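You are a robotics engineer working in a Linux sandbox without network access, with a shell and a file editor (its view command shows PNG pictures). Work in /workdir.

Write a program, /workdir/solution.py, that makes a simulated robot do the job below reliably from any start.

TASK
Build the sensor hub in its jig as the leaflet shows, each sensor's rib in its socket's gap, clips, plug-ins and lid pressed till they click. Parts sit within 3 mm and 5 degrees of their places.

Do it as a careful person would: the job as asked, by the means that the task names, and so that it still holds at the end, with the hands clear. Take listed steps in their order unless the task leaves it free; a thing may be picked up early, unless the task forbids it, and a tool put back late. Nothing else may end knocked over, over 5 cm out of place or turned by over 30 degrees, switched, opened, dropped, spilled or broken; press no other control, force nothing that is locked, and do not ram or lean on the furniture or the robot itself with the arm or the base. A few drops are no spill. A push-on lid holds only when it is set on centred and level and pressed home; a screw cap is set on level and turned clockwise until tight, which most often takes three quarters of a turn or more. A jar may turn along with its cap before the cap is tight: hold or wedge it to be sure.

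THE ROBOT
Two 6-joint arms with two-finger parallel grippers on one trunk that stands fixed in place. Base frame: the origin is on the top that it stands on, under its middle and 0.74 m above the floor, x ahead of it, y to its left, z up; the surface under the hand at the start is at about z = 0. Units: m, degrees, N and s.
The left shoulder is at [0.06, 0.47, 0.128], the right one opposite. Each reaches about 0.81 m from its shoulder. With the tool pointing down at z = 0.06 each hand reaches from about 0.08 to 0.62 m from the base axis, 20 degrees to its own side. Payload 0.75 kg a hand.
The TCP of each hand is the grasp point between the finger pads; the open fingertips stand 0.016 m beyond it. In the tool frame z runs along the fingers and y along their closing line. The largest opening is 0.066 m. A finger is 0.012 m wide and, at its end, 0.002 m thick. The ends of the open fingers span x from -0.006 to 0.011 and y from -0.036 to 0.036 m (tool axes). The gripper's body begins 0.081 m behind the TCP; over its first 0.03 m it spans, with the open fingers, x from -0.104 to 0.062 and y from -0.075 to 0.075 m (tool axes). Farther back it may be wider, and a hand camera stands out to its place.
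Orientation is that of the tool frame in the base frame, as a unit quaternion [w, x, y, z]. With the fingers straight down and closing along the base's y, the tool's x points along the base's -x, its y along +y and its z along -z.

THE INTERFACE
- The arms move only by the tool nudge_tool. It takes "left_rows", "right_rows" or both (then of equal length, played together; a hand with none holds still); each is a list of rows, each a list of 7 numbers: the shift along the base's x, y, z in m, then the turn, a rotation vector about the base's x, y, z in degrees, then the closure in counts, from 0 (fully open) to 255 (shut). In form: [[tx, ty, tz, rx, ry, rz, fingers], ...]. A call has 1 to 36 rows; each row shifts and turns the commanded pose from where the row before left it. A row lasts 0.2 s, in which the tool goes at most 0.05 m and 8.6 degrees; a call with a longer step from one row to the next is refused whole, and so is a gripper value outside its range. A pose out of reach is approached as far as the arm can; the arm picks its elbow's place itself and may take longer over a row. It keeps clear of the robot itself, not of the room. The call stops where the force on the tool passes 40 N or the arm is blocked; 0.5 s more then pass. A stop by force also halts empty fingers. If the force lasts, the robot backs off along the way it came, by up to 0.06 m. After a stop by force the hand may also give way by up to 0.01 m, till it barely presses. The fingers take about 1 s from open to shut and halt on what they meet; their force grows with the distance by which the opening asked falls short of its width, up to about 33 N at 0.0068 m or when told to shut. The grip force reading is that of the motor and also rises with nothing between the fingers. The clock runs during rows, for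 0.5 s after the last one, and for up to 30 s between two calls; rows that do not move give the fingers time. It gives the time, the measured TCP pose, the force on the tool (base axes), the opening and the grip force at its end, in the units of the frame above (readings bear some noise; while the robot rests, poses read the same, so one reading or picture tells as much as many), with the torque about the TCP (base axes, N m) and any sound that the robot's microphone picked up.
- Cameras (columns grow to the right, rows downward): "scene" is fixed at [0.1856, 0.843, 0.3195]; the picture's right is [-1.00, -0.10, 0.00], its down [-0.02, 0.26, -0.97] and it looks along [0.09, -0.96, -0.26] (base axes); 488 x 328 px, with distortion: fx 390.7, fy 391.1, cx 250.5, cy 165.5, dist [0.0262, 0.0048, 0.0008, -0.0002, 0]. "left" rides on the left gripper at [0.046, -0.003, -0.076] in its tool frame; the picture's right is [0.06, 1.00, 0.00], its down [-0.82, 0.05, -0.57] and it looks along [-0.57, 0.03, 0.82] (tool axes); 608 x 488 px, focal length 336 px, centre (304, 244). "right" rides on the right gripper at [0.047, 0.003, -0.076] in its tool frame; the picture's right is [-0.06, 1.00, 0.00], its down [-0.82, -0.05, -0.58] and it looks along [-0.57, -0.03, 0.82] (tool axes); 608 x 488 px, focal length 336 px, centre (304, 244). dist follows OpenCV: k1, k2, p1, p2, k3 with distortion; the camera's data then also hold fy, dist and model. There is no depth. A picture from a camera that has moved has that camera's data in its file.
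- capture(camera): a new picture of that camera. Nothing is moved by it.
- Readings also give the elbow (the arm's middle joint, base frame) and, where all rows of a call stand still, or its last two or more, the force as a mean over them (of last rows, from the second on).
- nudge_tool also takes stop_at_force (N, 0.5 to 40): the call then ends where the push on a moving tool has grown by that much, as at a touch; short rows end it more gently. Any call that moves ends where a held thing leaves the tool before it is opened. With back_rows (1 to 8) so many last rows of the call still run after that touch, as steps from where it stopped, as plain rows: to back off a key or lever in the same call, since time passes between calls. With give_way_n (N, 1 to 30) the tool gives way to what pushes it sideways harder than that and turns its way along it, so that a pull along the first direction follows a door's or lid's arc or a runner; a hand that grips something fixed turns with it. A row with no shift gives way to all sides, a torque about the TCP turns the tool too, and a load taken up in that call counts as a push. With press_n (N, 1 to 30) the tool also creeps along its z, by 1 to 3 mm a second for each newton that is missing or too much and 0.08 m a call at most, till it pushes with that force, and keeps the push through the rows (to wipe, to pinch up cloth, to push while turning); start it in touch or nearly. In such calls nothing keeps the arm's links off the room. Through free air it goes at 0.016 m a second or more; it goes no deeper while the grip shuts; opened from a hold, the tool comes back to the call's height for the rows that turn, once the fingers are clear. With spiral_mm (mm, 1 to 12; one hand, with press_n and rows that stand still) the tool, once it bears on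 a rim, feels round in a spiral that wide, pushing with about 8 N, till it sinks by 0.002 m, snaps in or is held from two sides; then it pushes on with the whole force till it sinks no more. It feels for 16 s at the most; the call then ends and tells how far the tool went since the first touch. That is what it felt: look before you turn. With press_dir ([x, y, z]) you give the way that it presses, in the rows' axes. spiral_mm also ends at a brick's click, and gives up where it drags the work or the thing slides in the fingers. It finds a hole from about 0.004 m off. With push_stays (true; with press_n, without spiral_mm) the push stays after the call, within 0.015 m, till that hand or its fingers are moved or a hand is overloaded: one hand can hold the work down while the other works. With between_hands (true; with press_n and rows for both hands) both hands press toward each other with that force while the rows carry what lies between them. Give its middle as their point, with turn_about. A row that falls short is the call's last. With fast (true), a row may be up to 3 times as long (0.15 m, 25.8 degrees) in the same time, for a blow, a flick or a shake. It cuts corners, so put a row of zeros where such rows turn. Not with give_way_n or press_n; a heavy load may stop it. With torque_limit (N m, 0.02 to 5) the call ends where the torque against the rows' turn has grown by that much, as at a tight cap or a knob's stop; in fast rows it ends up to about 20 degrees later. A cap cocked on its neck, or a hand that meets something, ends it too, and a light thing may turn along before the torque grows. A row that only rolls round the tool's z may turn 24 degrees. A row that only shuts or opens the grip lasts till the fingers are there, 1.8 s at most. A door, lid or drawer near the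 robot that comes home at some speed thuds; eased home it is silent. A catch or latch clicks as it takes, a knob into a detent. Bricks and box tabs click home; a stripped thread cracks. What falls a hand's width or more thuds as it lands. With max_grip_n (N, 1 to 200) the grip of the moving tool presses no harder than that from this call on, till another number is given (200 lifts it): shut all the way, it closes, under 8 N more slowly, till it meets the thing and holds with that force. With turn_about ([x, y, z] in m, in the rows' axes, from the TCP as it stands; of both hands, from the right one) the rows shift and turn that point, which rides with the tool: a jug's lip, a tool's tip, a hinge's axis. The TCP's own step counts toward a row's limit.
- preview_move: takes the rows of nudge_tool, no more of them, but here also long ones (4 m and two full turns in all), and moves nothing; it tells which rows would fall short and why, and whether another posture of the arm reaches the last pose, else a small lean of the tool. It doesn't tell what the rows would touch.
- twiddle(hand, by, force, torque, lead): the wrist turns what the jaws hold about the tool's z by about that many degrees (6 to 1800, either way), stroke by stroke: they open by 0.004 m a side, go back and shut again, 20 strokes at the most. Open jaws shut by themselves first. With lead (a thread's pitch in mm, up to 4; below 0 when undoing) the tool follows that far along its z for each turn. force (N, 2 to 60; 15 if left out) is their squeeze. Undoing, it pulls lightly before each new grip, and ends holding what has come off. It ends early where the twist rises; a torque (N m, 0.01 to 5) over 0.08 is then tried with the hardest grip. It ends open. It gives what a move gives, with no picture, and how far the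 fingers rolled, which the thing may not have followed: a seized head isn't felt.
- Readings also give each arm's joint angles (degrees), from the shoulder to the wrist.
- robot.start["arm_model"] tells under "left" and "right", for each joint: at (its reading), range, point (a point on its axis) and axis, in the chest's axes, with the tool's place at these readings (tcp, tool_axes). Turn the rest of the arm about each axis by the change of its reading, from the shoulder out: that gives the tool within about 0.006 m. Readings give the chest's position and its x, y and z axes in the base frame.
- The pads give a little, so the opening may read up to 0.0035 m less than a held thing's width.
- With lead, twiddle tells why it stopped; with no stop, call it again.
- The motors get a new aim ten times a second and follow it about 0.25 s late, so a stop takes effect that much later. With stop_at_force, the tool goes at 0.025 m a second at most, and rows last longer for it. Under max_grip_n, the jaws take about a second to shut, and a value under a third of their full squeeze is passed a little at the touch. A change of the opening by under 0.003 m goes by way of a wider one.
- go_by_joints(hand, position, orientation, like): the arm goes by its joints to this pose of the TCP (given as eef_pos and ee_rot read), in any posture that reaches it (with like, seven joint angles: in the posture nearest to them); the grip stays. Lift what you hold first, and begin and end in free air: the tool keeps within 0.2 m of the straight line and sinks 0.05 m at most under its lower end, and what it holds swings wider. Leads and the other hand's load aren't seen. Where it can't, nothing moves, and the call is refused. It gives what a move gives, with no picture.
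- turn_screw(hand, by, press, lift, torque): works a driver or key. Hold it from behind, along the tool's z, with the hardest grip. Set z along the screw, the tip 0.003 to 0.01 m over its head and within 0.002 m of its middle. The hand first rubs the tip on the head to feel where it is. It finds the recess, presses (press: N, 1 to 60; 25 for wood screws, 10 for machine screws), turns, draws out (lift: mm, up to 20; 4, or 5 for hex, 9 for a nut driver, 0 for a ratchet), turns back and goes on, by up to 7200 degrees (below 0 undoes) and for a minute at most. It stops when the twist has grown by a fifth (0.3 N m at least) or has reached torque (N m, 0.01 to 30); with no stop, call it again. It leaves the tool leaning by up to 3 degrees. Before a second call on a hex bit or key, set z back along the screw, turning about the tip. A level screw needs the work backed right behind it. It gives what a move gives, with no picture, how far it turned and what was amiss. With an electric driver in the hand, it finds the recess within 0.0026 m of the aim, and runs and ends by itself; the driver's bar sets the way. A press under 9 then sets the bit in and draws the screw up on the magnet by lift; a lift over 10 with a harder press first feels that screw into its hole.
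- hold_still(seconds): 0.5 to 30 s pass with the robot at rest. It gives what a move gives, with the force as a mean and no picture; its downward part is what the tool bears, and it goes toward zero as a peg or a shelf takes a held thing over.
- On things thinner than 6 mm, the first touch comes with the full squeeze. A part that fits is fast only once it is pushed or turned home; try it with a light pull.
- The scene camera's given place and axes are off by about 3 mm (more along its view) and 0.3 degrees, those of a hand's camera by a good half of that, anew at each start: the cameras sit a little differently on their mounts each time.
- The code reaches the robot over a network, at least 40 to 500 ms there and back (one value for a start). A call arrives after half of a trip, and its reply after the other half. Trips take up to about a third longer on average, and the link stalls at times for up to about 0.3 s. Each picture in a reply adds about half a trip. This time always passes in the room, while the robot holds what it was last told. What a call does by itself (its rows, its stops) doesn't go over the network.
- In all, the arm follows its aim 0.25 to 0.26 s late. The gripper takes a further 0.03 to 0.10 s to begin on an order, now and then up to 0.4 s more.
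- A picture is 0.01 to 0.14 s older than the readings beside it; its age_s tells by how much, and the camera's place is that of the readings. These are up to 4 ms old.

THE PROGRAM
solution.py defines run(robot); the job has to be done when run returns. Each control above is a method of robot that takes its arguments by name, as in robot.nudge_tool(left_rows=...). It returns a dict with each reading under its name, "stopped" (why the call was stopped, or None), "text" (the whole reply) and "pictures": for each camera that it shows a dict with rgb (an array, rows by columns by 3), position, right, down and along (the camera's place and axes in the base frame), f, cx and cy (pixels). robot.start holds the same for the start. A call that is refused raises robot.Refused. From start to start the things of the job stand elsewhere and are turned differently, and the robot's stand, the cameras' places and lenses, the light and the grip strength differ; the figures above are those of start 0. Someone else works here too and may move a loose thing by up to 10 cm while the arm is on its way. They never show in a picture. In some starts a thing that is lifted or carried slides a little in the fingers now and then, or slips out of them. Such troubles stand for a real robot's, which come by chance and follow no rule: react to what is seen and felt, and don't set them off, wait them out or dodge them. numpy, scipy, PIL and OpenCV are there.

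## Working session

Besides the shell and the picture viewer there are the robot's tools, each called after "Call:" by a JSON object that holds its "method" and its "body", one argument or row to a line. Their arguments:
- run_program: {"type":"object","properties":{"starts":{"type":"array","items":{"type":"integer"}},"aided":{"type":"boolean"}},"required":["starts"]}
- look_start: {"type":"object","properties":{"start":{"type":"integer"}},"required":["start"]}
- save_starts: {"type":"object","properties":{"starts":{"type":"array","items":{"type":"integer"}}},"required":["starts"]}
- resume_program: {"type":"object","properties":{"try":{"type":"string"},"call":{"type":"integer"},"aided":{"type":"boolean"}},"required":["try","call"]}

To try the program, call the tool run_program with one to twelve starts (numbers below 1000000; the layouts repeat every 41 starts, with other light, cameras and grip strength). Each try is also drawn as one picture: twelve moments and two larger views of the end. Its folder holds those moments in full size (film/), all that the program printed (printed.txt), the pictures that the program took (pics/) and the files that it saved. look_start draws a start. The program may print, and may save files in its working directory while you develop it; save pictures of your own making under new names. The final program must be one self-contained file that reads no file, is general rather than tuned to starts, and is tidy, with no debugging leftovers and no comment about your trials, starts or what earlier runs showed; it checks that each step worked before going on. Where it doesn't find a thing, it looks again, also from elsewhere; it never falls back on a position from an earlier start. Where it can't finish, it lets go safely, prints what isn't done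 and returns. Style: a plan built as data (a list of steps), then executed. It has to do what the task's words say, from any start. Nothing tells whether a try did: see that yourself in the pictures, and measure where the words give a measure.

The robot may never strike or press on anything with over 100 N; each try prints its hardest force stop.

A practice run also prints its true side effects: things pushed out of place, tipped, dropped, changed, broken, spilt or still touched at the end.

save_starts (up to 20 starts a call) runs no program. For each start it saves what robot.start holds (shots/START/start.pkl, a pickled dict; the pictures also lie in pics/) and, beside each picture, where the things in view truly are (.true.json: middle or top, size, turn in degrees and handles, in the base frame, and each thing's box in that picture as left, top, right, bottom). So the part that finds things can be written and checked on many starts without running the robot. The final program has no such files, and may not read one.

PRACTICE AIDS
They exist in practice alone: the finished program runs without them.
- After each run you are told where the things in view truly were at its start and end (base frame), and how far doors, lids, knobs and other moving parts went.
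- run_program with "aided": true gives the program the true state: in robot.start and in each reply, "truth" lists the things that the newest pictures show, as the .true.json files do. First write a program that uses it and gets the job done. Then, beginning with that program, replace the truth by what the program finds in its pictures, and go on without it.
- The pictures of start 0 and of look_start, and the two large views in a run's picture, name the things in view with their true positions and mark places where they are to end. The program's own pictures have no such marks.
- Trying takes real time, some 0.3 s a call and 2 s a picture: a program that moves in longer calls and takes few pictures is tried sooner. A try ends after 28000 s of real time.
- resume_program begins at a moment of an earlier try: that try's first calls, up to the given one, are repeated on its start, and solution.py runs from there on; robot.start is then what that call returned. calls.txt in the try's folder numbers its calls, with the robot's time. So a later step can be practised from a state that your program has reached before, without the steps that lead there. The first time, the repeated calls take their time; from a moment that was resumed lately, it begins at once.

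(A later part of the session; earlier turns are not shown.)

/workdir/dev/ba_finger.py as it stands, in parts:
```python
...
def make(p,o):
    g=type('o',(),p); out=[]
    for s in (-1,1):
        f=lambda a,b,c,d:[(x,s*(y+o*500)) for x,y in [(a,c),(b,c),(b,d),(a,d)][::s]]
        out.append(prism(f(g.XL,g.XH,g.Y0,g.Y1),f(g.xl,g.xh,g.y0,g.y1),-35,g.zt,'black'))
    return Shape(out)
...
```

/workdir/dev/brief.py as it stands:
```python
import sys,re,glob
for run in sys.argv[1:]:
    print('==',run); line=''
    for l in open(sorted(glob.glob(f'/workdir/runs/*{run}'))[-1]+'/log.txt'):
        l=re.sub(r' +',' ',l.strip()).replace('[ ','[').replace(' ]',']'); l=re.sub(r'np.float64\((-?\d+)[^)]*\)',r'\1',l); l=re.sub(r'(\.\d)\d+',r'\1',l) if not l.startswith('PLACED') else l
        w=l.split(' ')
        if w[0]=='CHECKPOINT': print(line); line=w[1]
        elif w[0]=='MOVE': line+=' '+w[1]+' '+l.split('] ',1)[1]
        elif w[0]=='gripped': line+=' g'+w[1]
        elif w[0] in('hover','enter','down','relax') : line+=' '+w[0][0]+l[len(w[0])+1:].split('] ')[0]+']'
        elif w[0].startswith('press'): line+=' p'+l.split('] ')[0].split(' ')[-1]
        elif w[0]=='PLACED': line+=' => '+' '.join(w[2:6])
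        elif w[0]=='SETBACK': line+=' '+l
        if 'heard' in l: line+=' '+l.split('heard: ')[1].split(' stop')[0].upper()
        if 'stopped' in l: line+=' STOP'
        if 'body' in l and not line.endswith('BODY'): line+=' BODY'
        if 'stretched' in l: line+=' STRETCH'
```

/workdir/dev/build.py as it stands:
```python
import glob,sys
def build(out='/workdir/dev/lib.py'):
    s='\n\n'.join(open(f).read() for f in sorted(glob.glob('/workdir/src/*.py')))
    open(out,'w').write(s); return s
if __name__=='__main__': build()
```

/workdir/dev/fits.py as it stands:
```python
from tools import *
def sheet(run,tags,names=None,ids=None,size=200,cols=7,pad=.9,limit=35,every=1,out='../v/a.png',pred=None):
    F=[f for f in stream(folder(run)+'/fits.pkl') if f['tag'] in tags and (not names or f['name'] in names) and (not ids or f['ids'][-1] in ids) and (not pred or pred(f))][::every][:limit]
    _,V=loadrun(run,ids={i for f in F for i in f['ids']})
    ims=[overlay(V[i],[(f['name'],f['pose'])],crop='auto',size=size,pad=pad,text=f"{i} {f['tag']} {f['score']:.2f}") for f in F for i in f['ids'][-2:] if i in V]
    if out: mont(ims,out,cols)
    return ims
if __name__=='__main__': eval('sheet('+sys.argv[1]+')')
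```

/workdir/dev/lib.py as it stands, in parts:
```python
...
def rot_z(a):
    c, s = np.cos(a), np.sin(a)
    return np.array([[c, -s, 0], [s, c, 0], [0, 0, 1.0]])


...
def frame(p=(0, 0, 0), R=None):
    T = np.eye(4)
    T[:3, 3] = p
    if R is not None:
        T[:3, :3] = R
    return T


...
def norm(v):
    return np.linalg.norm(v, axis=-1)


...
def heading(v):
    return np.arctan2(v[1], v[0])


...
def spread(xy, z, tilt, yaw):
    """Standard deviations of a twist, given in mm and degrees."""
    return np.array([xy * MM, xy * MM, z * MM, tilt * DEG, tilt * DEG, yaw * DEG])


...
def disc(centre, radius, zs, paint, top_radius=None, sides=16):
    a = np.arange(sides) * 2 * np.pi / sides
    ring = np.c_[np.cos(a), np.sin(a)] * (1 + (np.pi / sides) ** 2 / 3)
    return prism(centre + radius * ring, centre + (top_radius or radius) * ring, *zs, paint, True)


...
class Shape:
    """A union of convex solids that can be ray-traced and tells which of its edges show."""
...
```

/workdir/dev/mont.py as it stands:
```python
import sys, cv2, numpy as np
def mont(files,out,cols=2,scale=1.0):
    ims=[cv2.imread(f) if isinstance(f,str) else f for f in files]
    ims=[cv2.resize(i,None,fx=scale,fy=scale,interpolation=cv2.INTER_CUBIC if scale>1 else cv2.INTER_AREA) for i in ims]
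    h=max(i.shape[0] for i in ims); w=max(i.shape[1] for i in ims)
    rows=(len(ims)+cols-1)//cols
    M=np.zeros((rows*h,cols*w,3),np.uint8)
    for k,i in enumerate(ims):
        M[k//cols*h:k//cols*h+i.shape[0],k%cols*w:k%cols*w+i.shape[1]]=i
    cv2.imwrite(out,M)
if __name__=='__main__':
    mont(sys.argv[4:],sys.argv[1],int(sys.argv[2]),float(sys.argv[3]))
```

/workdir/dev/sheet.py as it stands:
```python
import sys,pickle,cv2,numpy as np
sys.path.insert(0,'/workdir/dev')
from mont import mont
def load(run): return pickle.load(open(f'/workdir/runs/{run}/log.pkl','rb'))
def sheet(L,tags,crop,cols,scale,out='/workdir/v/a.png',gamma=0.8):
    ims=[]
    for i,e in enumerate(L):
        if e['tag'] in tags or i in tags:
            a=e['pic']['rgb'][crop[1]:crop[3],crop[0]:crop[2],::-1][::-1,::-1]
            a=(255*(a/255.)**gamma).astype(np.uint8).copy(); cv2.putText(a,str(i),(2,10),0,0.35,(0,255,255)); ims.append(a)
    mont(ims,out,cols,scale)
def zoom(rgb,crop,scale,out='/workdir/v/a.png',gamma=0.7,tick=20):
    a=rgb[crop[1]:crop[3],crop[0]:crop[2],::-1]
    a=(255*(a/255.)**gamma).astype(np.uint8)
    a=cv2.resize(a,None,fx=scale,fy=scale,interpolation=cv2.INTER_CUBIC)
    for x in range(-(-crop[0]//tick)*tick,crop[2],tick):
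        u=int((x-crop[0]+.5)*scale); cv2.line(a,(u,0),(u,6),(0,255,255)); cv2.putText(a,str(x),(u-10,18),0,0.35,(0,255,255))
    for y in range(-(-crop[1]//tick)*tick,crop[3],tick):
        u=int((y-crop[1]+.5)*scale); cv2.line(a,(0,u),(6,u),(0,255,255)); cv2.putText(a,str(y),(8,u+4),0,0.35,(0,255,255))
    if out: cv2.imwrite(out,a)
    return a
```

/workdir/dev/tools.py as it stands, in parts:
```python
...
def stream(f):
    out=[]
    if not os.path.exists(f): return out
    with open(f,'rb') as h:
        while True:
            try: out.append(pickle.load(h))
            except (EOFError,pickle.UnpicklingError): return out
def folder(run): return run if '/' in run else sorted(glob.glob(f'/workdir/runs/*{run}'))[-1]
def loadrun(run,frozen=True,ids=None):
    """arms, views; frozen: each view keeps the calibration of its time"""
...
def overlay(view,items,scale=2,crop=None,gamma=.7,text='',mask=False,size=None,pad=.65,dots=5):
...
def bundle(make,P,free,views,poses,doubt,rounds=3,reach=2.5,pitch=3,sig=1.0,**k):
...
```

```bash
cd /workdir && python3 dev/brief.py 014_start19 014_start35 014_start2 014_start41
```

```text
== 014_start19

75 spacer left direct 0.7 12.4 [-5, -0] g11.8 h[-0.0 0.3 27.5] e[0.1 -1.1 21.2] d[-0.5 -0.5 2.1] p-0.0 => 0.534 [-1.32 0.24 -0.33
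108 spacer left direct 0.7 12.4 [1, -0] g11.6 h[0.9 -0.5 26.6] e[-0.9 0.1 19.8] d[-1.0 0.1 3.9] p3.0 p1.0 => 0.354 [-0.84 0.5 -0.02
140 BODY spacer left direct 0.9 12.4 [-2, -0] g11.6 h[0.2 0.1 28.7] e[-0.9 0.6 17.1] d[-0.5 -0.1 3.7] p1.2 => 0.456 [-1.28 0.52 -0.7
170 spacer left direct 1.8 12.4 [-20, -19] g11.7 h[-0.7 0.4 27.1] e[0.0 0.6 19.5] d[-0.2 0.2 1.0] => 0.775 [0.1 0.42 4.35 SETBACK the spacer does not sit in its place
210 BODY spacer left direct 1.7 12.4 [-20, -19] SETBACK the spacer is not where it was
482 SETBACK no spacer is to be seen
== 014_start35

75 spacer left direct 0.7 12.4 [5, -0] g11.9 h[0.2 0.0 26.8] e[-0.5 0.5 17.3] d[-1.0 1.1 1.1] => 0.531 [-0.62 0.44 -0.71
125 spacer left direct 0.7 12.4 [5, -0] g11.5 h[0.6 -0.3 28.9] e[-0.8 -0.6 19.6] d[-0.6 -0.9 0.6] => 0.539 [-0.68 -0.48 2.4
157 spacer right direct 0.8 12.4 [-8, -0] g11.5 h[0.9 0.1 26.0] e[-0.7 -0.0 17.3] d[-0.7 -0.3 -0.5] => 0.494 [-0.93 -0.41 -0.67
191 spacer left direct 2.2 12.4 [-10, -10] g11.5 STRETCH h[-0.3 -1.6 29.9] e[-1.3 1.4 19.2] d[-0.4 0.9 10.1] p9.6 p8.3 h[-0.4 0.6 28.2] e[-0.4 -0.0 20.4] d[-0.2 0.4 8.9] p6.9 p5.6 h[-0.0 0.1 26.2] e[-0.5 -0.4 21.1] d[-0.0 0.0 4.8] p4.0 p-0.3 => 0.847 [0.34 0.11 3.99 SETBACK the spacer does not sit in its place
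275 SETBACK no spacer is to be seen
425 SETBACK no spacer is to be seen
== 014_start2

74 spacer left direct 0.7 12.4 [2, -0] g11.5 h[0.8 -0.0 28.1] e[-0.0 0.1 19.8] d[-0.6 0.6 1.0] => 0.554 [-0.71 0.18 0.2
110 spacer left direct 0.7 12.4 [1, -0] g11.8 h[0.3 -0.9 28.6] e[-0.6 -0.5 19.8] d[-0.9 -0.0 1.1] => 0.609 [-1. 0.12 2.43
142 spacer left direct 1.4 12.4 [-9, -9] g11.8 STRETCH h[-0.4 0.5 19.3] e[-0.3 0.5 18.8] d[-0.7 1.0 1.2] => 0.46 [0.12 0.27 1.38
178 spacer left direct 2.7 12.4 [-19, -19] g11.8 h[0.1 0.1 29.2] e[-0.5 1.0 19.1] d[-0.2 1.0 0.2] => 0.82 [0.47 0.39 3.74 SETBACK the spacer does not sit in its place
222 SETBACK no spacer is to be seen
370 BODY SETBACK there is no way to grasp the spacer
== 014_start41

75 spacer left direct 0.7 12.4 [5, -0] g11.8 h[-0.7 0.7 25.9] e[0.0 -0.3 19.2] d[-0.2 -0.9 0.4] => 0.475 [-0.47 -0.15 1.79
107 spacer left direct 0.7 12.4 [-3, -0] SETBACK the spacer is not where it was
122 spacer left direct 0.7 12.4 [-3, -0] g11.8 h[0.6 -0.3 28.6] e[-0.3 -0.2 18.3] d[-0.8 -0.1 -0.1] => 0.569 [-0.92 0.11 3.16 SETBACK the spacer does not sit in its place
159 spacer left direct 0.7 12.4 [-6, -0] g11.5 h[-0.4 -0.2 28.3] e[0.7 -1.1 21.9] d[0.2 -0.1 10.9] p10.8 p11.0 h[0.0 0.3 27.9] e[-0.5 0.6 20.9] d[0.4 0.3 10.7] p10.9 p10.8 h[-0.1 -0.3 29.2] e[-1.0 -0.1 20.3] d[-0.2 -0.7 11.8] p11.9 p11.8 h[0.3 -0.2 29.8] e[-0.9 0.3 18.3] d[-0.3 -0.5 11.7] p11.7 p11.7 h[-0.0 0.0 26.3] e[-0.0 -0.2 18.6] d[0.3 -0.8 11.7] p11.8 p11.8 h[-0.1 -0.1 26.8] e[-0.0 -0.2 19.4] d[-0.1 -0.4 11.3] p11.4 p11.3 SETBACK the spacer will not go in
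```

```bash
cd /workdir && python3 dev/brief.py 014_start38 014_start3
```

```text
== 014_start38

73 BODY spacer right direct 0.7 12.4 [-9, -0] g12 h[0.4 -0.2 31.1] e[-0.8 -0.7 20.4] d[-1.0 -1.0 2.1] p0.6 => 0.635 [-1.03 -0.47 1.69
126 BODY spacer left direct 0.8 12.4 [5, -0] SETBACK the spacer is not where it was
158 BODY spacer left direct 0.7 12.4 [-6, -0] g12 h[-0.0 0.0 28.6] e[-0.2 0.3 19.7] d[-1.1 1.1 0.9] => 0.513 [-1.14 0.25 1.36
207 BODY spacer left direct 1.2 12.4 [1, -0] g11.6 h[0.2 0.3 26.2] e[-0.7 0.0 17.9] d[-0.5 -0.1 3.3] p0.1 => 0.52 [-1.01 0.97 0.98
262 spacer left direct 1.9 12.4 [-10, -9] g11.6 h[0.4 -0.0 28.0] e[-0.0 0.8 20.5] d[0.5 0.2 5.2] p3.8 p1.4 => 0.757 [0.36 -0.09 2.65
293 board left direct 0.3 16 [-1, 0] g15.2 h[-0.0 -0.1 14.5] e[-0.0 0.4 4.3] d[-0.2 0.9 0.3] => 0.792 [-0.24 0.62 0.39
316 clip right direct 0.7 13 [1, -0] g12 h[0.0 0.2 15.7] e[-0.3 0.0 6.2] d[-0.7 -0.0 2.2] SNAP p0.7 => 0.886 [-0.14 -0.36 -0.03
348 clip left direct 0.7 13 [6, 0] g12 h[-0.3 -0.0 14.2] e[-0.3 0.3 4.5] d[-0.1 -0.0 1.3] p0.9 SNAP p0. => 0.902 [-0.15 0.25 0.51
380 clip left direct 0.7 13 [-3, -0] g12 h[-0.1 0.1 11.4] e[0.1 1.2 3.4] d[-0.2 1.2 1.6] p1.3 SNAP p0.4 => 0.917 [-0. 0.12 0.04
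412 clip left direct 0.9 13 [9, 10] g12 h[-0.8 1. 8.9] e[0.5 -0.0 2.1] d[0.7 -0.6 1.2] p0.5 SNAP p0.5 => 0.953 [0.11 0.09 0.
447 relay right direct 0.2 15 [-7, -0] g14 h[0.0 0.1 8.1] e[-0.1 0.7 6.3] p4.5 h[-0.8 1.3 12.4] e[1.1 -0.3 3.3] p2.5 p2.3 SNAP p-1.0 => 0.94 [-0.03 -0.22 0.97
484 relay right direct 0.3 15 [-2, -0] g14 h[0.7 0.3 10.3] e[-1.4 0.1 3.7] p2.5 p1.2 SNAP p-2.3 => 0.937 [0.04 -0.07 0.45
525 fuse right direct 0.6 4.8 [-5, -0] g4.4 h[-0.2 -0.1 12.8] e[0.4 0.6 5.1] p4.7 h[1.9 0.1 10.7] e[-0.0 0.2 5.5] p4.5 h[0.2 0. 10.7] e[0.4 0.7 5.8] p5.6 h[0.2 0.3 11.5] e[-0.7 1.7 4.9] p4.6 h[-0.4 0.0 10.9] e[0.0 1.1 5.1] p4.9 h[-0.4 0.0 8.5] e[-0.3 0.7 5.0] p4.8 SETBACK the fuse will not go in
774 fuse right direct 0.6 4.8 [-6, -0] g4.4 h[-0.0 -0.1 10.1] e[0.3 0.8 4.8] p3.7 p3.4 p2.6 SNAP p0.2 => 0.762 [-0.54 0.27 1.64
801 block right direct 0.3 14.1 [1, -0] g12.8 h[0.5 0.0 11.4] e[-0.3 -0.1 3.3] p2.0 SNAP p0.8 => 0.616 [0.12 -1.19 -0.91
830 sensor right direct 0.7 20 [-2, -0] g19.2 h[0.3 0.2 7.5] e[0.1 -0.1 1.6] SNAP p0.7 => 0.73 [0.31 -0.27 -0.42
891 sensor right direct 1.4 10 [-7, -0] g8.8 h[-0.8 -0.8 4.6] e[0.4 1.1 4.5] p4.2 h[0.2 0.2 6.6] SNAP e[-0.0 -0.4 1.2] => 0.797 [-0.47 -0.03 0.34
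950 sensor right direct 1.6 10 [-10, -10] g8.8 h[0.4 -0.0 7.7] e[-0.1 0.2 2.5] p2.4 h[-0.7 -0.3 10.3] e[0.2 0.1 2.2] p2.2 h[-0.2 -0.2 7.0] e[-0.3 0.2 2.4] p2.3 h[0.5 -1.0 8.4] e[-0.5 -0.8 2.4] p2.2 h[-0.3 -0.0 8.4] e[-0.1 0.0 2.8] p2.8 h[0.5 0.3 9.7] e[-0.3 -1.2 2.2] p1.9 SETBACK the sensor will not go in
1046 sensor left direct 1.8 10 [-10, -10] g8.8 h[0.1 -0.2 7.1] e[0.2 -1.3 4.6] p4.1 h[0.0 0.3 7.7] SNAP e[-0.1 -0.7 1.0] => 0.808 [-0.34 -0. -0.61
1084 sensor right direct 2.1 10 [-10, -10] SETBACK the fingers do not get down to the sensor
1103 sensor right direct 2.1 10 [-10, -10] SETBACK the sensor is not where it was
1117 sensor left 9.1 20 [-40, 50] g19.2 sensor left direct 1.3 10 [-0, 0] g9.2 h[-0.1 -0.0 6.5] e[0.3 -1.5 3.0] p3.1 h[0.2 0.0 7.2] e[0.9 -0.5 2.7] p2.8 h[-0.1 -0.3 7.5] e[0.4 -0.6 2.9] p3.0 h[-0.4 0.1 7.7] e[0.1 -0.7 3.6] p3.4 h[-0.4 0.4 5.2] e[0.9 -1.8 3.9] p4.2 h[-0.5 0.3 4.8] e[-0.0 -0.7 3.8] p3.8 SETBACK the sensor will not go in
== 014_start3

73 spacer left direct 0.7 12.4 [-7, -0] g12.1 h[-0.1 0.2 26.3] e[0.1 0.0 19.3] d[0.1 -0.2 -0.5] => 0.543 [-0.77 0.5 2.48
105 spacer left direct 0.7 12.4 [-6, -0] g12.1 h[-0.4 -0.4 28.8] e[-1.0 -0.5 17.9] d[-0.6 -0.5 -0.3] => 0.491 [-0.65 0.15 -0.79
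132 spacer left direct 0.7 12.4 [-3, -0] g11.7 h[-0.4 0.2 26.6] e[-0.5 -0.0 18.5] d[-0.7 0.3 -0.8] => 0.496 [-0.85 0.41 1.73
198 spacer left direct 1.3 12.4 [1, -0] g14.4 h[0.1 -0.0 28.2] e[-0.4 0.2 18.8] d[-0.2 0.5 3.2] p2.0 p-1.1 => 0.526 [-0.58 0.57 1.79
223 board left direct 0.3 16 [-0, 0] g15.2 h[-0.3 -0.0 14.1] e[-0.5 0.7 3.8] d[-0.3 0.2 0.8] => 0.746 [-0.38 -0.09 0.2
244 clip left direct 0.7 13 [1, 0] g12.1 h[0.0 -0.4 15.4] e[-0.2 -0.3 4.8] SNAP d[-0.3 -0.4 2.2] => 0.881 [-0.05 -0.01 0.34
282 clip left direct 0.7 13 [1, 0] g12.1 h[-0.2 0.3 11.7] e[-0.1 -0.5 5.1] d[0. -0.3 0.6] p0.5 SNAP p-0.1 => 0.848 [-0.1 0.32 0.7
325 clip left direct 0.7 13 [-2, 0] g12.1 h[-0.3 -0.1 12.6] e[-0.1 0.7 5.0] d[-0.3 1.1 2.1] p1.5 SNAP p0.6 => 0.895 [0.2 -0.28 -0.42
375 clip left direct 1.7 13 [-8, 0] SETBACK the clip is not where it was
397 BODY clip left direct 3.1 13 [-20, -20] g12.1 h[-0.2 0.1 13.6] e[0.0 -1.2 6.3] d[0.0 -0.9 1.1] p0.8 SNAP p-0.0 => 0.995 [-0.23 0.18 -0.54
450 relay right direct 0.5 15 [10, 9] g14 h[0.3 0.2 8.9] e[-0.3 0.0 3.1] p2.0 SNAP p-0.5 => 0.856 [0.14 -1.12 1.65
486 relay left direct 1.1 15 [20, 20] SETBACK the relay is not where it was
499 relay left direct 0.2 15 [-3, 0] g14 h[0.1 0.4 6.9] e[0.2 -0.5 4.2] p4.0 h[-0.4 0.6 8.5] e[0.7 -1.9 4.6] p4.4 h[0.2 -0.3 9.9] e[-0.2 -0.8 2.5] p2.5 p1.8 SNAP p-1.4 => 0.871 [0.12 0.07 -1.49
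555 fuse right 11.2 19 [-1, -2] g18.3 fuse right direct 7.1 19 [48, -40] g17.5 STRETCH h[0.2 -0.1 9.9] e[0.0 -0.7 3.1] p1.5 SNAP p-2.5 => 0.707 [0.35 0.04 0.87
670 BODY STRETCH BODY STRETCH STRETCH STRETCH STRETCH STRETCH BODY SETBACK there is no way to grasp the block
886 BODY SETBACK there is no way to grasp the block
1140 BODY SETBACK there is no way to grasp the block
```

```bash
cd /workdir/dev && cat > t1.py <<'E'
from fits import *
ims=[]
for r in ('19','35','2','41'):
    ims+=sheet('014_start'+r,['placed'],['spacer'],out=None,size=280,pad=1.1)
mont(ims,'../v/a.png',5)
E
python3 t1.py
```

```text
(no output)
```

View /workdir/v/a.png

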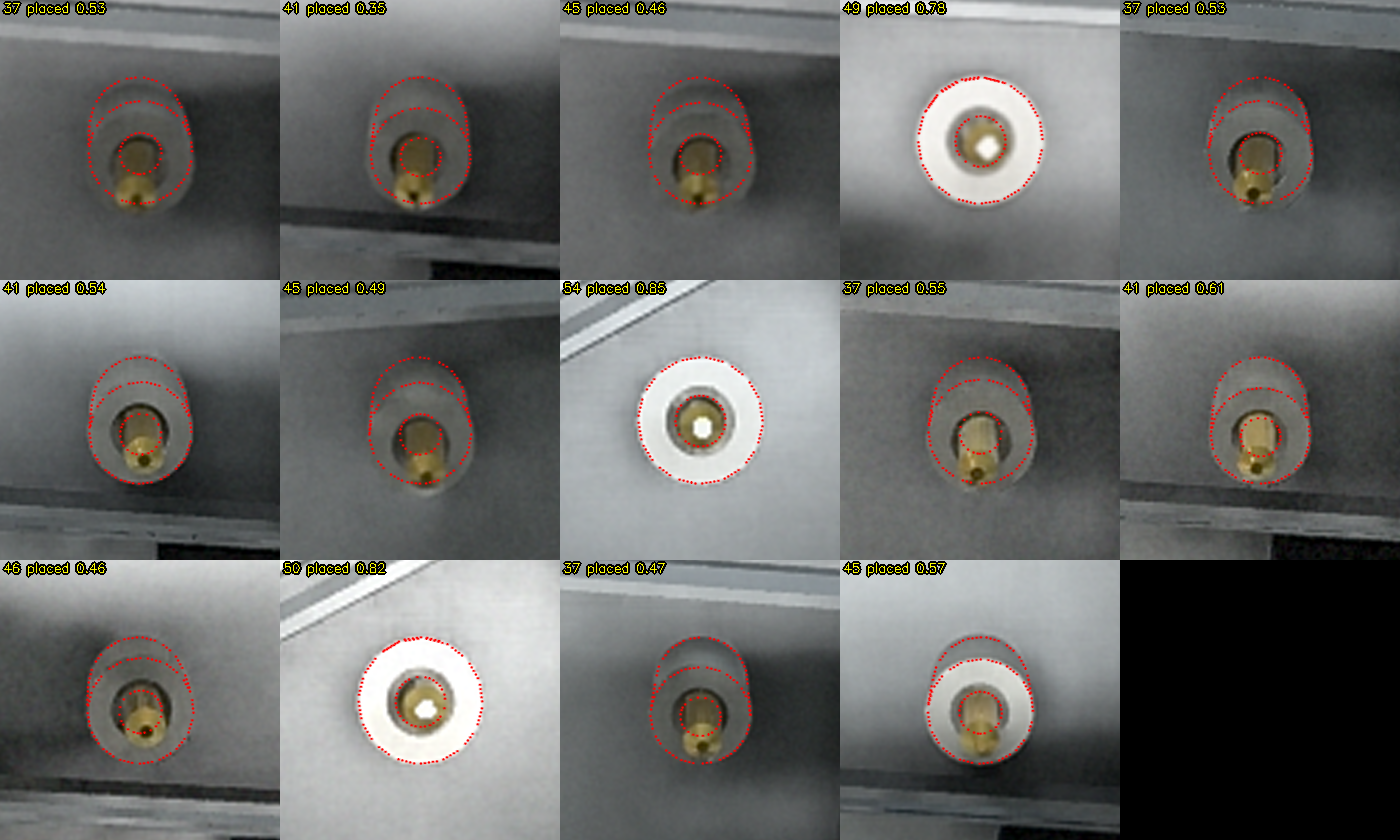

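```bash
cd /workdir/dev && cat > t1.py <<'E'
from fits import *
ims=[]
for r in ('19','35','2','41','38','3'):
    ims+=sheet('014_start'+r,['refit'],out=None,size=200,pad=1.1,pred=lambda f:f['score']<0.6,limit=7)
mont(ims,'../v/a.png',7)
E
python3 t1.py
```

```text
(no output)
```

View /workdir/v/a.png

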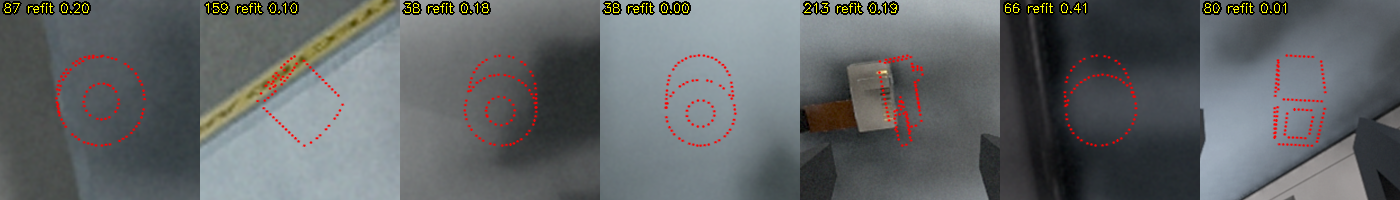

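```bash
cd /workdir/dev && cat > t1.py <<'E'
from fits import *
ims=[]
for n in ('spacer','clip','fuse','sensor','block'):
  k=[]
  for r in ('38','3'):
    k+=sheet('014_start'+r,['held'],[n],out=None,size=280,pad=.8,limit=3,every=3)
  ims+=(k+k+k+k+k)[:5]
mont(ims,'../v/a.png',5)
E
python3 t1.py
```

```text
(no output)
```

View /workdir/v/a.png

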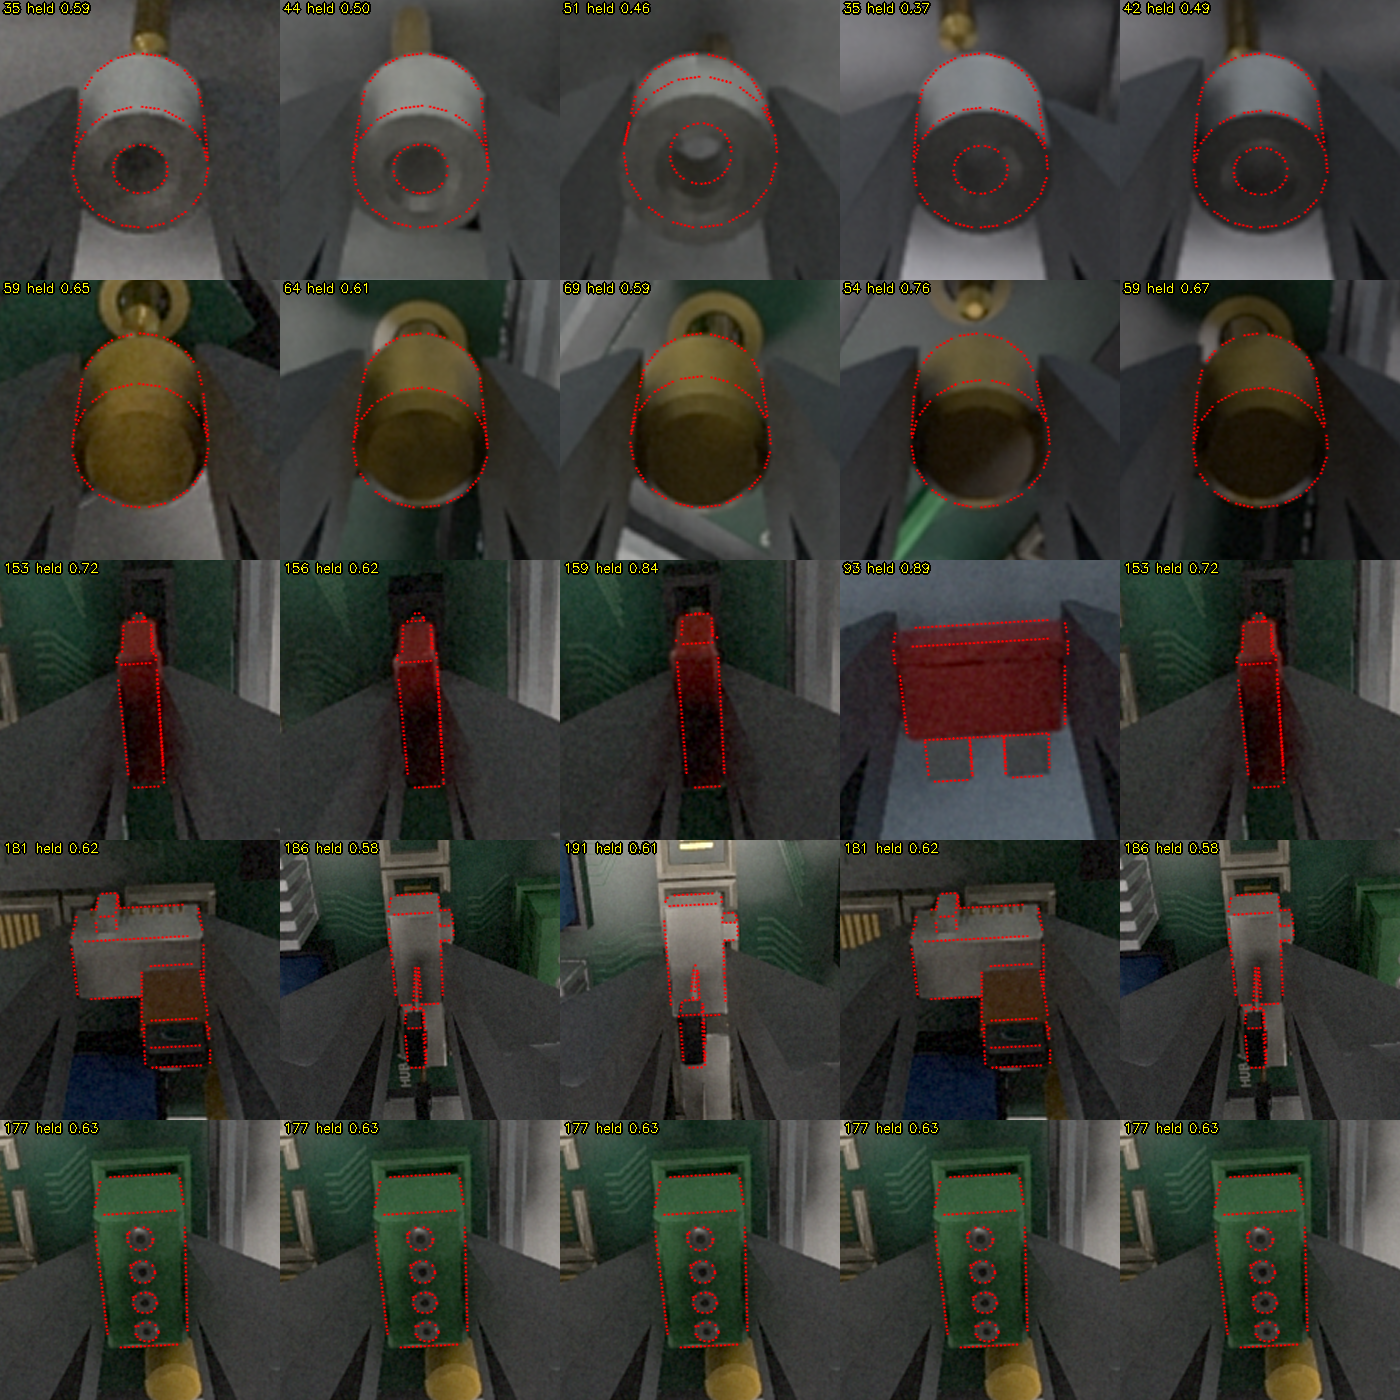

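```bash
cd /workdir/dev && cat > refine.py <<'E'
from tools import *
def gather(runs,name,tags,least=0.5,pred=None,limit=40):
    views,poses=[],[]
    for r in runs:
        F=[f for f in stream(folder(r)+'/fits.pkl') if f['tag'] in tags and f['name']==name and f['score']>least and (not pred or pred(f))]
        _,V=loadrun(r,ids={f['ids'][0] for f in F})
        for f in F:
            v=V.get(f['ids'][0])
            if v is not None and norm(v.eye-f['pose'][:3,3])<.2: views.append(v); poses.append(f['pose'])
    k=max(1,len(views)//limit)
    return views[::k],poses[::k]
def level(T,z):
    return frame(np.r_[T[:2,3],z],rot_z(heading(T[:,0])))
def rested(T):
    return level(T,0.004 if T[2,3]>.002 else 0)
def showfit(make,P,views,poses,n=10,size=280,pad=.8):
    k=max(1,len(views)//n)
    return [overlay(v,[(Shape(make(P)),T)],crop='auto',size=size,pad=pad,dots=8) for v,T in list(zip(views,poses))[::k][:n]]
E
cat > t1.py <<'E'
from refine import *
R=['014_start'+s for s in '19 35 38 3 2 41'.split()]
def spacer(P): return [disc((0,0),P['r'],(0,P['h']),'white'),disc((0,0),P['hole'],(-0.03,P['h']+.03),'dark')]
def clip(P): return [disc((0,0),P['r'],(0,P['h0']),'yellow'),disc((0,0),P['r'],(P['h0'],P['h']),'yellow',P['rt'])]
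ims=[]
v,p=gather(R,'spacer',['refit'],pred=lambda f:f['pose'][2,2]>.99); p=[rested(T) for T in p]
P,p=bundle(spacer,dict(r=6.4,h=13,hole=3.4),['r','h','hole'],v,p,spread(3,.3,.2,5),rounds=4); ims+=showfit(spacer,P,v,p)
v,p=gather(R,'clip',['refit'],pred=lambda f:f['pose'][2,2]>.99); p=[rested(T) for T in p]
P,p=bundle(clip,dict(r=6.5,h=14,h0=13,rt=5.5),['r','h','h0','rt'],v,p,spread(3,.3,.2,5),rounds=4); ims+=showfit(clip,P,v,p,5)
v,p=gather(R,'clip',['held'])
P,p=bundle(clip,dict(r=6.5,h=14,h0=13,rt=5.5),['r','h','h0','rt'],v,p,spread(3,.5,1,5),rounds=4); ims+=showfit(clip,P,v,p,5)
mont(ims,'../v/a.png',5)
E
python3 t1.py
```

```text
scores [0.83 0.91 0.74 0.88 0.8  0.76 0.9  0.81 0.89 0.74 0.8  0.76 0.79 0.74 0.82 0.79 0.85 0.77 0.71 0.73 0.83 0.85 0.87]
r=6.56, h=12.90, hole=3.41
scores [0.81 0.88 0.81 0.71 0.81 0.83 0.9  0.7 ]
r=6.42, h=14.99(±0.2), h0=12.63(±0.3), rt=5.46
scores [0.76 0.76 0.82 0.74 0.7  0.73 0.76 0.67 0.73 0.69 0.79 0.63 0.66 0.63 0.73 0.65 0.74 0.73 0.67 0.7 ]
r=6.67, h=13.23(±0.2), h0=11.79(±0.2), rt=5.95
```

View /workdir/v/a.png

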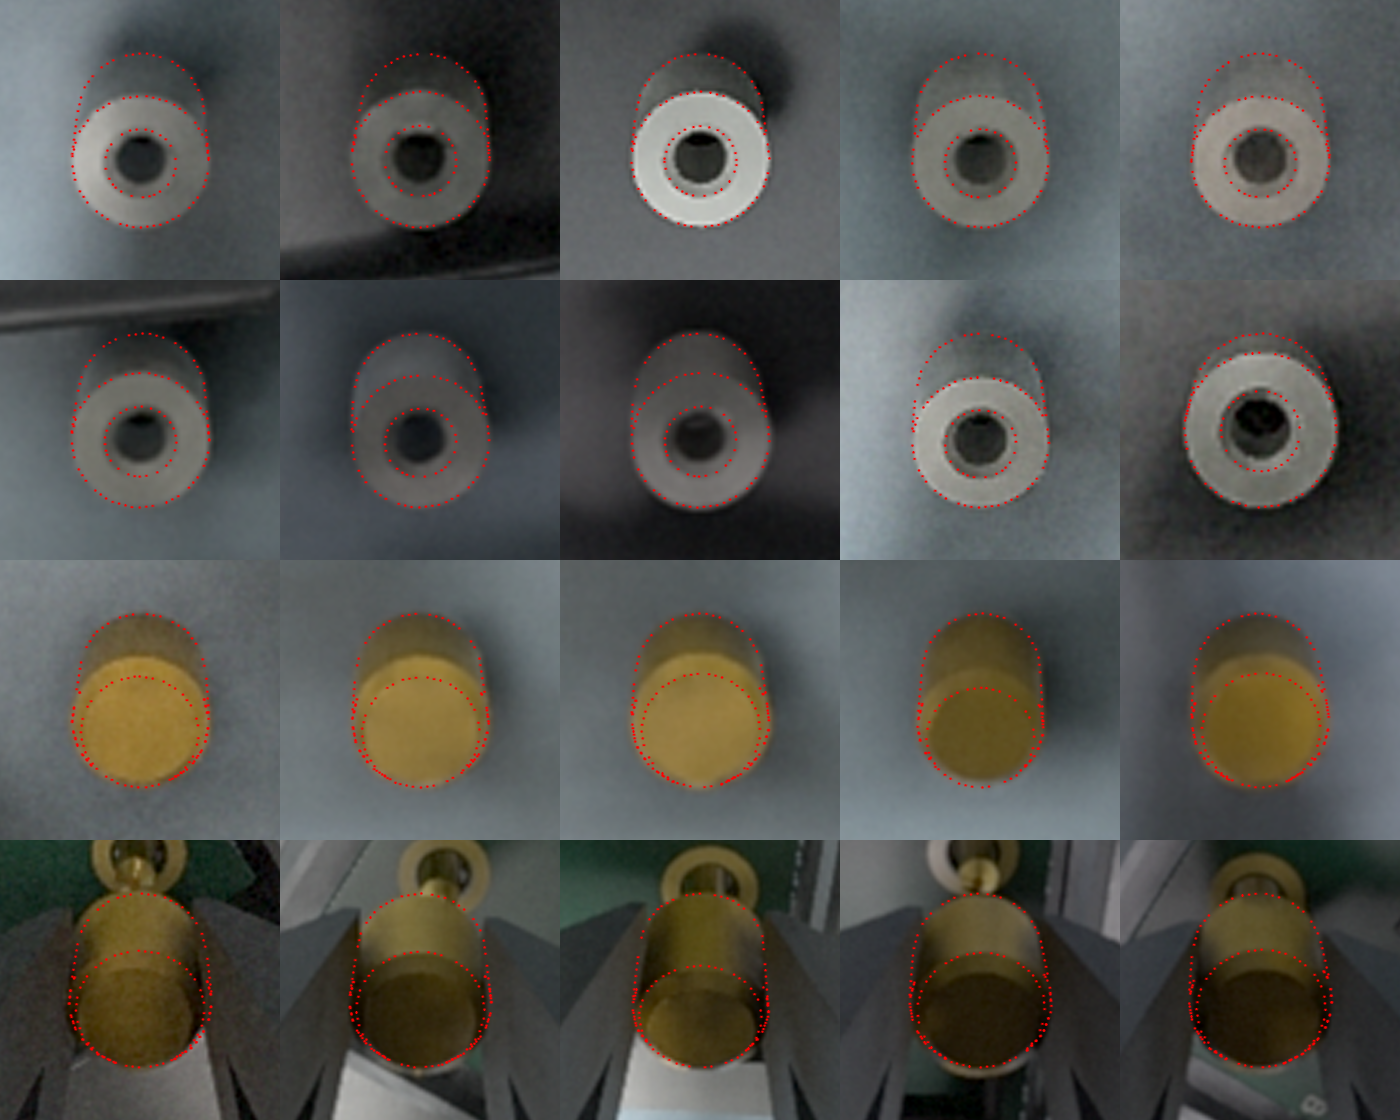

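```bash
cd /workdir && for s in 19 35 38 3 2 41; do echo == $s; grep -E "^MOVE|gripped|^  held" runs/014_start$s/log.txt | awk '/^MOVE/{printf "\n%s ",$2; n=0} /gripped/{printf "g%s ",$2} /held/{n++; if(n==1) {$1="";printf "%s",$0}}' ; echo; done | sed 's/  */ /g' | grep -v '^$'
```

```text
== 19
spacer g11.8 0.562 55 [-0.37 0.04 0.06 0.05 -1.02 -0. ]
spacer g11.6 0.49 57 [-0.83 0.06 -0.05 0.05 0.48 -0. ]
spacer g11.6 0.459 54 [-0.71 0.14 -0.01 0.38 -3.7 0.03]
spacer g11.7 0.664 51 [-1.48 0.15 -0.07 -0.01 -3.39 -0.02]
spacer 
== 35
spacer g11.9 0.577 58 [ 0.01 0.03 0. -0.05 -1.63 -0. ]
spacer g11.5 0.609 59 [ 0.26 -0. 0.08 -0.07 -1.02 0. ]
spacer g11.5 0.5 55 [ 0.46 -0.02 0.01 -0.06 -1.24 -0.01]
spacer g11.5 0.526 54 [ -0.18 -0.24 0.05 -0.59 -10.11 -0.18]
== 38
spacer g12 0.591 55 [ 0.3 0.02 -0. -0.06 -1.14 0.01]
spacer 
spacer g12 0.516 59 [-0.4 0.03 -0.04 -0.21 -0.11 -0.01]
spacer g11.6 0.5 54 [ 0.35 0.05 0.01 0.01 -0.69 0.01]
spacer g11.6 0.46 57 [-0.03 0.04 0.07 0.21 -4.49 0.06]
board g15.2 0.753 1630 [-0.2 0.01 0. 0.03 0.14 -0.14]
clip g12 0.646 38 [-0.17 0.05 0.03 0.02 -3.9 -0.01]
clip g12 0.772 40 [-0.43 0.11 0.05 -0.03 -1.49 -0.03]
clip g12 0.641 41 [-0.41 -0.07 0.03 -0.23 -2.59 -0.02]
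clip g12 0.57 39 [ 0.65 -0.03 0.09 0.04 -2.34 -0.02]
relay g14 0.772 115 [ 0.1 -0.03 -0. 0.05 -1.22 0.04]
relay g14 0.794 115 [-0.14 0.02 0.1 -0.06 -1.01 0.11]
fuse g4.4 0.719 37 [ 1.19 -0.27 -0. -0.05 4.88 -0.15]
fuse g4.4 0.73 28 [-0.35 0.01 0.01 0.08 -3.2 0.06]
block g12.8 0.631 124 [ 0.58 0.02 -0.01 0.14 -0.22 0.12]
sensor g19.2 0.617 142 [ 0.47 0.07 0.05 0.26 -0.98 0.38]
sensor g8.8 0.506 145 [-0.76 0.11 -0.14 -0.58 -2.31 0.14]
sensor g8.8 0.597 129 [ 1.14 -0.01 0.06 -0.36 -0.93 0.59]
sensor g8.8 0.641 114 [ 0.22 0.11 -0.08 -1.43 -1. 0.55]
sensor 
sensor 
sensor g19.2 0.858 169 [ 0.21 0. 0.57 -0.06 -3.23 -0.2 ]
sensor g9.2 0.453 133 [ 0.67 0.23 -0.01 0.01 0.65 -0.15]
== 3
spacer g12.1 0.374 61 [ 0.03 -0.04 -0. -0.41 1.14 0.03]
spacer g12.1 0.472 62 [-0.26 -0.01 -0.01 -0.04 0.81 -0.03]
spacer g11.7 0.494 56 [-0.78 0.03 -0.03 -0.22 0.78 -0.01]
spacer g14.4 0.498 59 [-0.07 -0.03 -0.05 0.18 2.23 -0.02]
board g15.2 0.706 1621 [ 0.27 -0.02 -0.08 0.04 -0.07 0.1 ]
clip g12.1 0.765 42 [-0.76 0.09 -0.05 0.21 -4.69 0.01]
clip g12.1 0.758 42 [-0.81 0.1 -0.03 -0.09 -1.12 0.03]
clip g12.1 0.636 43 [-0.73 -0. -0.06 -0.02 -4.3 -0.02]
clip 
clip g12.1 0.869 37 [-0.55 -0. -0.16 -0.04 -0.73 0.01]
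relay g14 0.844 102 [ 0.05 -0.07 -0.16 -0.1 0.73 0.01]
relay 
relay g14 0.765 120 [-0.67 0.05 0.21 -0.1 1.26 0.02]
fuse g18.3 0.892 110 [-0.34 0.23 0.2 0.25 0.59 -0.18]
fuse g17.5 0.693 82 [-0.72 -0.25 -0.15 -0.47 -0.78 -0.22]
== 2
spacer g11.5 0.559 57 [ 0.18 0.05 -0.02 -0.03 -1.33 -0.02]
spacer g11.8 0.631 56 [ 0.09 -0.04 0.02 -0.36 -2.12 0.02]
spacer g11.8 0.461 58 [-0.23 0.07 0.02 0.11 -3.43 0.01]
spacer g11.8 0.67 57 [-0.55 0.13 -0.08 -0.08 -3.39 -0.09]
== 41
spacer g11.8 0.482 60 [ 0.38 -0.05 0.03 -0.39 -1.03 -0.03]
spacer 
spacer g11.8 0.515 58 [ 0.18 0. 0. -0.4 -3.66 -0.04]
spacer g11.5 0.475 55 [ 0.42 -0.04 0.01 -0.01 0.03 -0. ]
```

```bash
cd /workdir && sed -n '/CHECKPOINT 1084/,/CHECKPOINT 1117/p' runs/014_start38/log.txt | sed 's/  */ /g' | cut -c1-220
```

```text
CHECKPOINT 1084 Step(part='sensor', on='board', at=(39, 0, 1.6), entry=3.6, clicks=True)
MOVE sensor [466.98 2.63 0. ] right direct 2.17 10 [np.float64(-10.000000027991408), np.float64(-10.009192269106727)]
 c1085 t1708.8 r1502 l 29 [311.3 466.6 232.2] F [ 4.6 -0.3 1. ] o 40 0 
 c1086 t1710.2 r1503 r 2 [ 306.6 -468.1 232.7] F [ 0.3 0.3 -0.8] o 40 0 
 c1087 t1716.9 r1507 r 30 [450.5 -1.2 52.1] F [-3.2 -5.5 -2.1] o 40 0 
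 c1088 view 209
 refit sensor 0.714 [-1.05 -0.08 0.08 -0.45 -0.17 -0.28]
 c1089 t1718.3 r1510 r 2 [450.5 -1.1 50.7] F [6.3 9.7 0.5] o 20.8 0 
 c1090 t1719.5 r1510 r 3 [459.3 -2.4 32.7] F [0.7 2. 1.7] o 20.8 0.1 
 miss [-0.73 2.82 2.51] [ 0.39 -0.04 0.16]
 c1091 t1720.8 r1511 r 3 [458.7 0.7 32.1] F [-3.1 -3.4 0.6] o 20.8 0.1 
 miss [-0.07 -0.44 3.12] [-0.38 -0.23 -0.19]
 c1092 t1722.0 r1512 r 3 [459.4 0.4 36.2] F [-7.6 -9.3 -0.4] o 20.8 0.1 
 miss [-0.8 -0.07 -0.96] [-0.22 -0.17 0.16]
 c1093 t1724.0 r1513 r 7 [457.4 -1.5 16.7] F [1.3 1.4 2.3] o 20.8 0.1 
 lowered [1.32 1.81 4.56]
SETBACK the fingers do not get down to the sensor
 c1094 t1725.8 r1514 r 6 [457.3 -2. 58.5] F [-2.6 -1.8 -0.7] o 20.8 0.1 
 c1095 t1732.7 r1518 r 31 [ 311.8 -466.9 237.9] F [5.1 0.1 2.7] o 20.8 0.1 
 c1096 t1734.1 r1519 l 2 [308.8 467.1 232.2] F [ 3.5 -0.1 0.8] o 66 0.1 
 c1097 t1742.0 r1523 l 44 [471.9 93.6 160.6] F [-5.7 5.4 -1.4] o 66 0 
 c1098 t1744.2 r1525 l 44 [457.5 38.2 151.9] F [-5.1 5.9 -0.9] o 66 0.1 
 c1099 view 210
 c1100 t1749.2 r1529 l 21 [429.9 44.9 154.3] F [ 6.5 -7.5 1.6] o 66 0.2 
 c1101 view 211
 c1102 t1754.2 r1534 l 21 [431.4 12.7 165.3] F [-6.5 9.2 -2.7] o 66 0.1 
 c1103 view 212
 refit sensor 0.809 [-0.4 -0.49 -0.16 -0.21 -0.06 -5.88]
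CHECKPOINT 1103 Step(part='sensor', on='board', at=(39, 0, 1.6), entry=3.6, clicks=True)
MOVE sensor [467.34 2.23 0. ] right direct 2.17 10 [np.float64(-10.000001347211844), np.float64(-10.009192269106727)]
 c1104 t1760.3 r1540 l 26 [309.2 468.4 232. ] F [ 3.6 -0.5 0.8] o 66 0.1 
 c1105 t1761.5 r1540 r 2 [ 309.8 -466.8 237.6] F [ 0. -0.6 -1.4] o 40 0 
 c1106 t1769.4 r1545 r 52 [ 493.3 -145.7 96.2] F [-6.3 -4.8 -0.5] o 40 0.1 
 c1107 t1773.2 r1547 r 52 [451. -1.3 49.2] F [ 5.6 6.8 -0.5] o 40 0.2 
 c1108 view 213
 refit sensor 0.192 [-0.81 -0.2 -0.02 0.04 0.11 0.92]
SETBACK the sensor is not where it was
 c1109 t1775.2 r1549 r 6 [447. -7.8 89.2] F [ 0.1 0.4 -3.2] o 40 0.1 
 c1110 t1781.9 r1553 r 30 [ 312.4 -468.8 236.3] F [4.4 0.3 1.4] o 40 0.1 
 c1111 t1789.7 r1558 l 44 [473.8 94.5 159.1] F [-5.9 6. -1.5] o 66 0.1 
 c1112 t1791.9 r1559 l 44 [458.3 38.7 150.9] F [-6.4 6.4 -1.8] o 66 0.1 
 c1113 view 214
 c1114 t1796.9 r1563 l 21 [431. 44.6 155.5] F [ 2.4 -2.2 -2.1] o 66 0 
 c1115 view 215
 c1116 t1801.7 r1567 l 20 [431.5 11.6 164.4] F [-4. 5.6 -2.2] o 66 0.1 
 c1117 view 216
 spot [411. 325. 0.] 1 {}
 spot [180. 85. 0.] 1 {}
 spot [453. 34. 0.] 3 {'sensor': 0.86}
 spot [378. 82. 0.] 1 {}
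 spot [543. 163. 0.] 2 {}
 spot [546. 121. 0.] 2 {}
 spot [201. -44. 0.] 1 {}
 spot [ 471. -125. 0.] 2 {}
 spot [540. 196. 0.] 1 {}
CHECKPOINT 1117 Step(part='sensor', on='board', at=(39, 0, 1.6), entry=3.6, clicks=True)
```

```bash
cd /workdir/dev && cat > pics.py <<'E'
from tools import *
def pics(run,ids,scale=.75,cols=3,out='../v/a.png'):
    _,V=loadrun(run,ids=set(ids))
    mont([overlay(V[i],[],scale=scale,text=str(i)) for i in ids],out,cols)
if __name__=='__main__': pics(sys.argv[1],[int(x) for x in sys.argv[2:]])
E
python3 pics.py 014_start38 209 210 211 212 213 214
```

```text
(no output)
```

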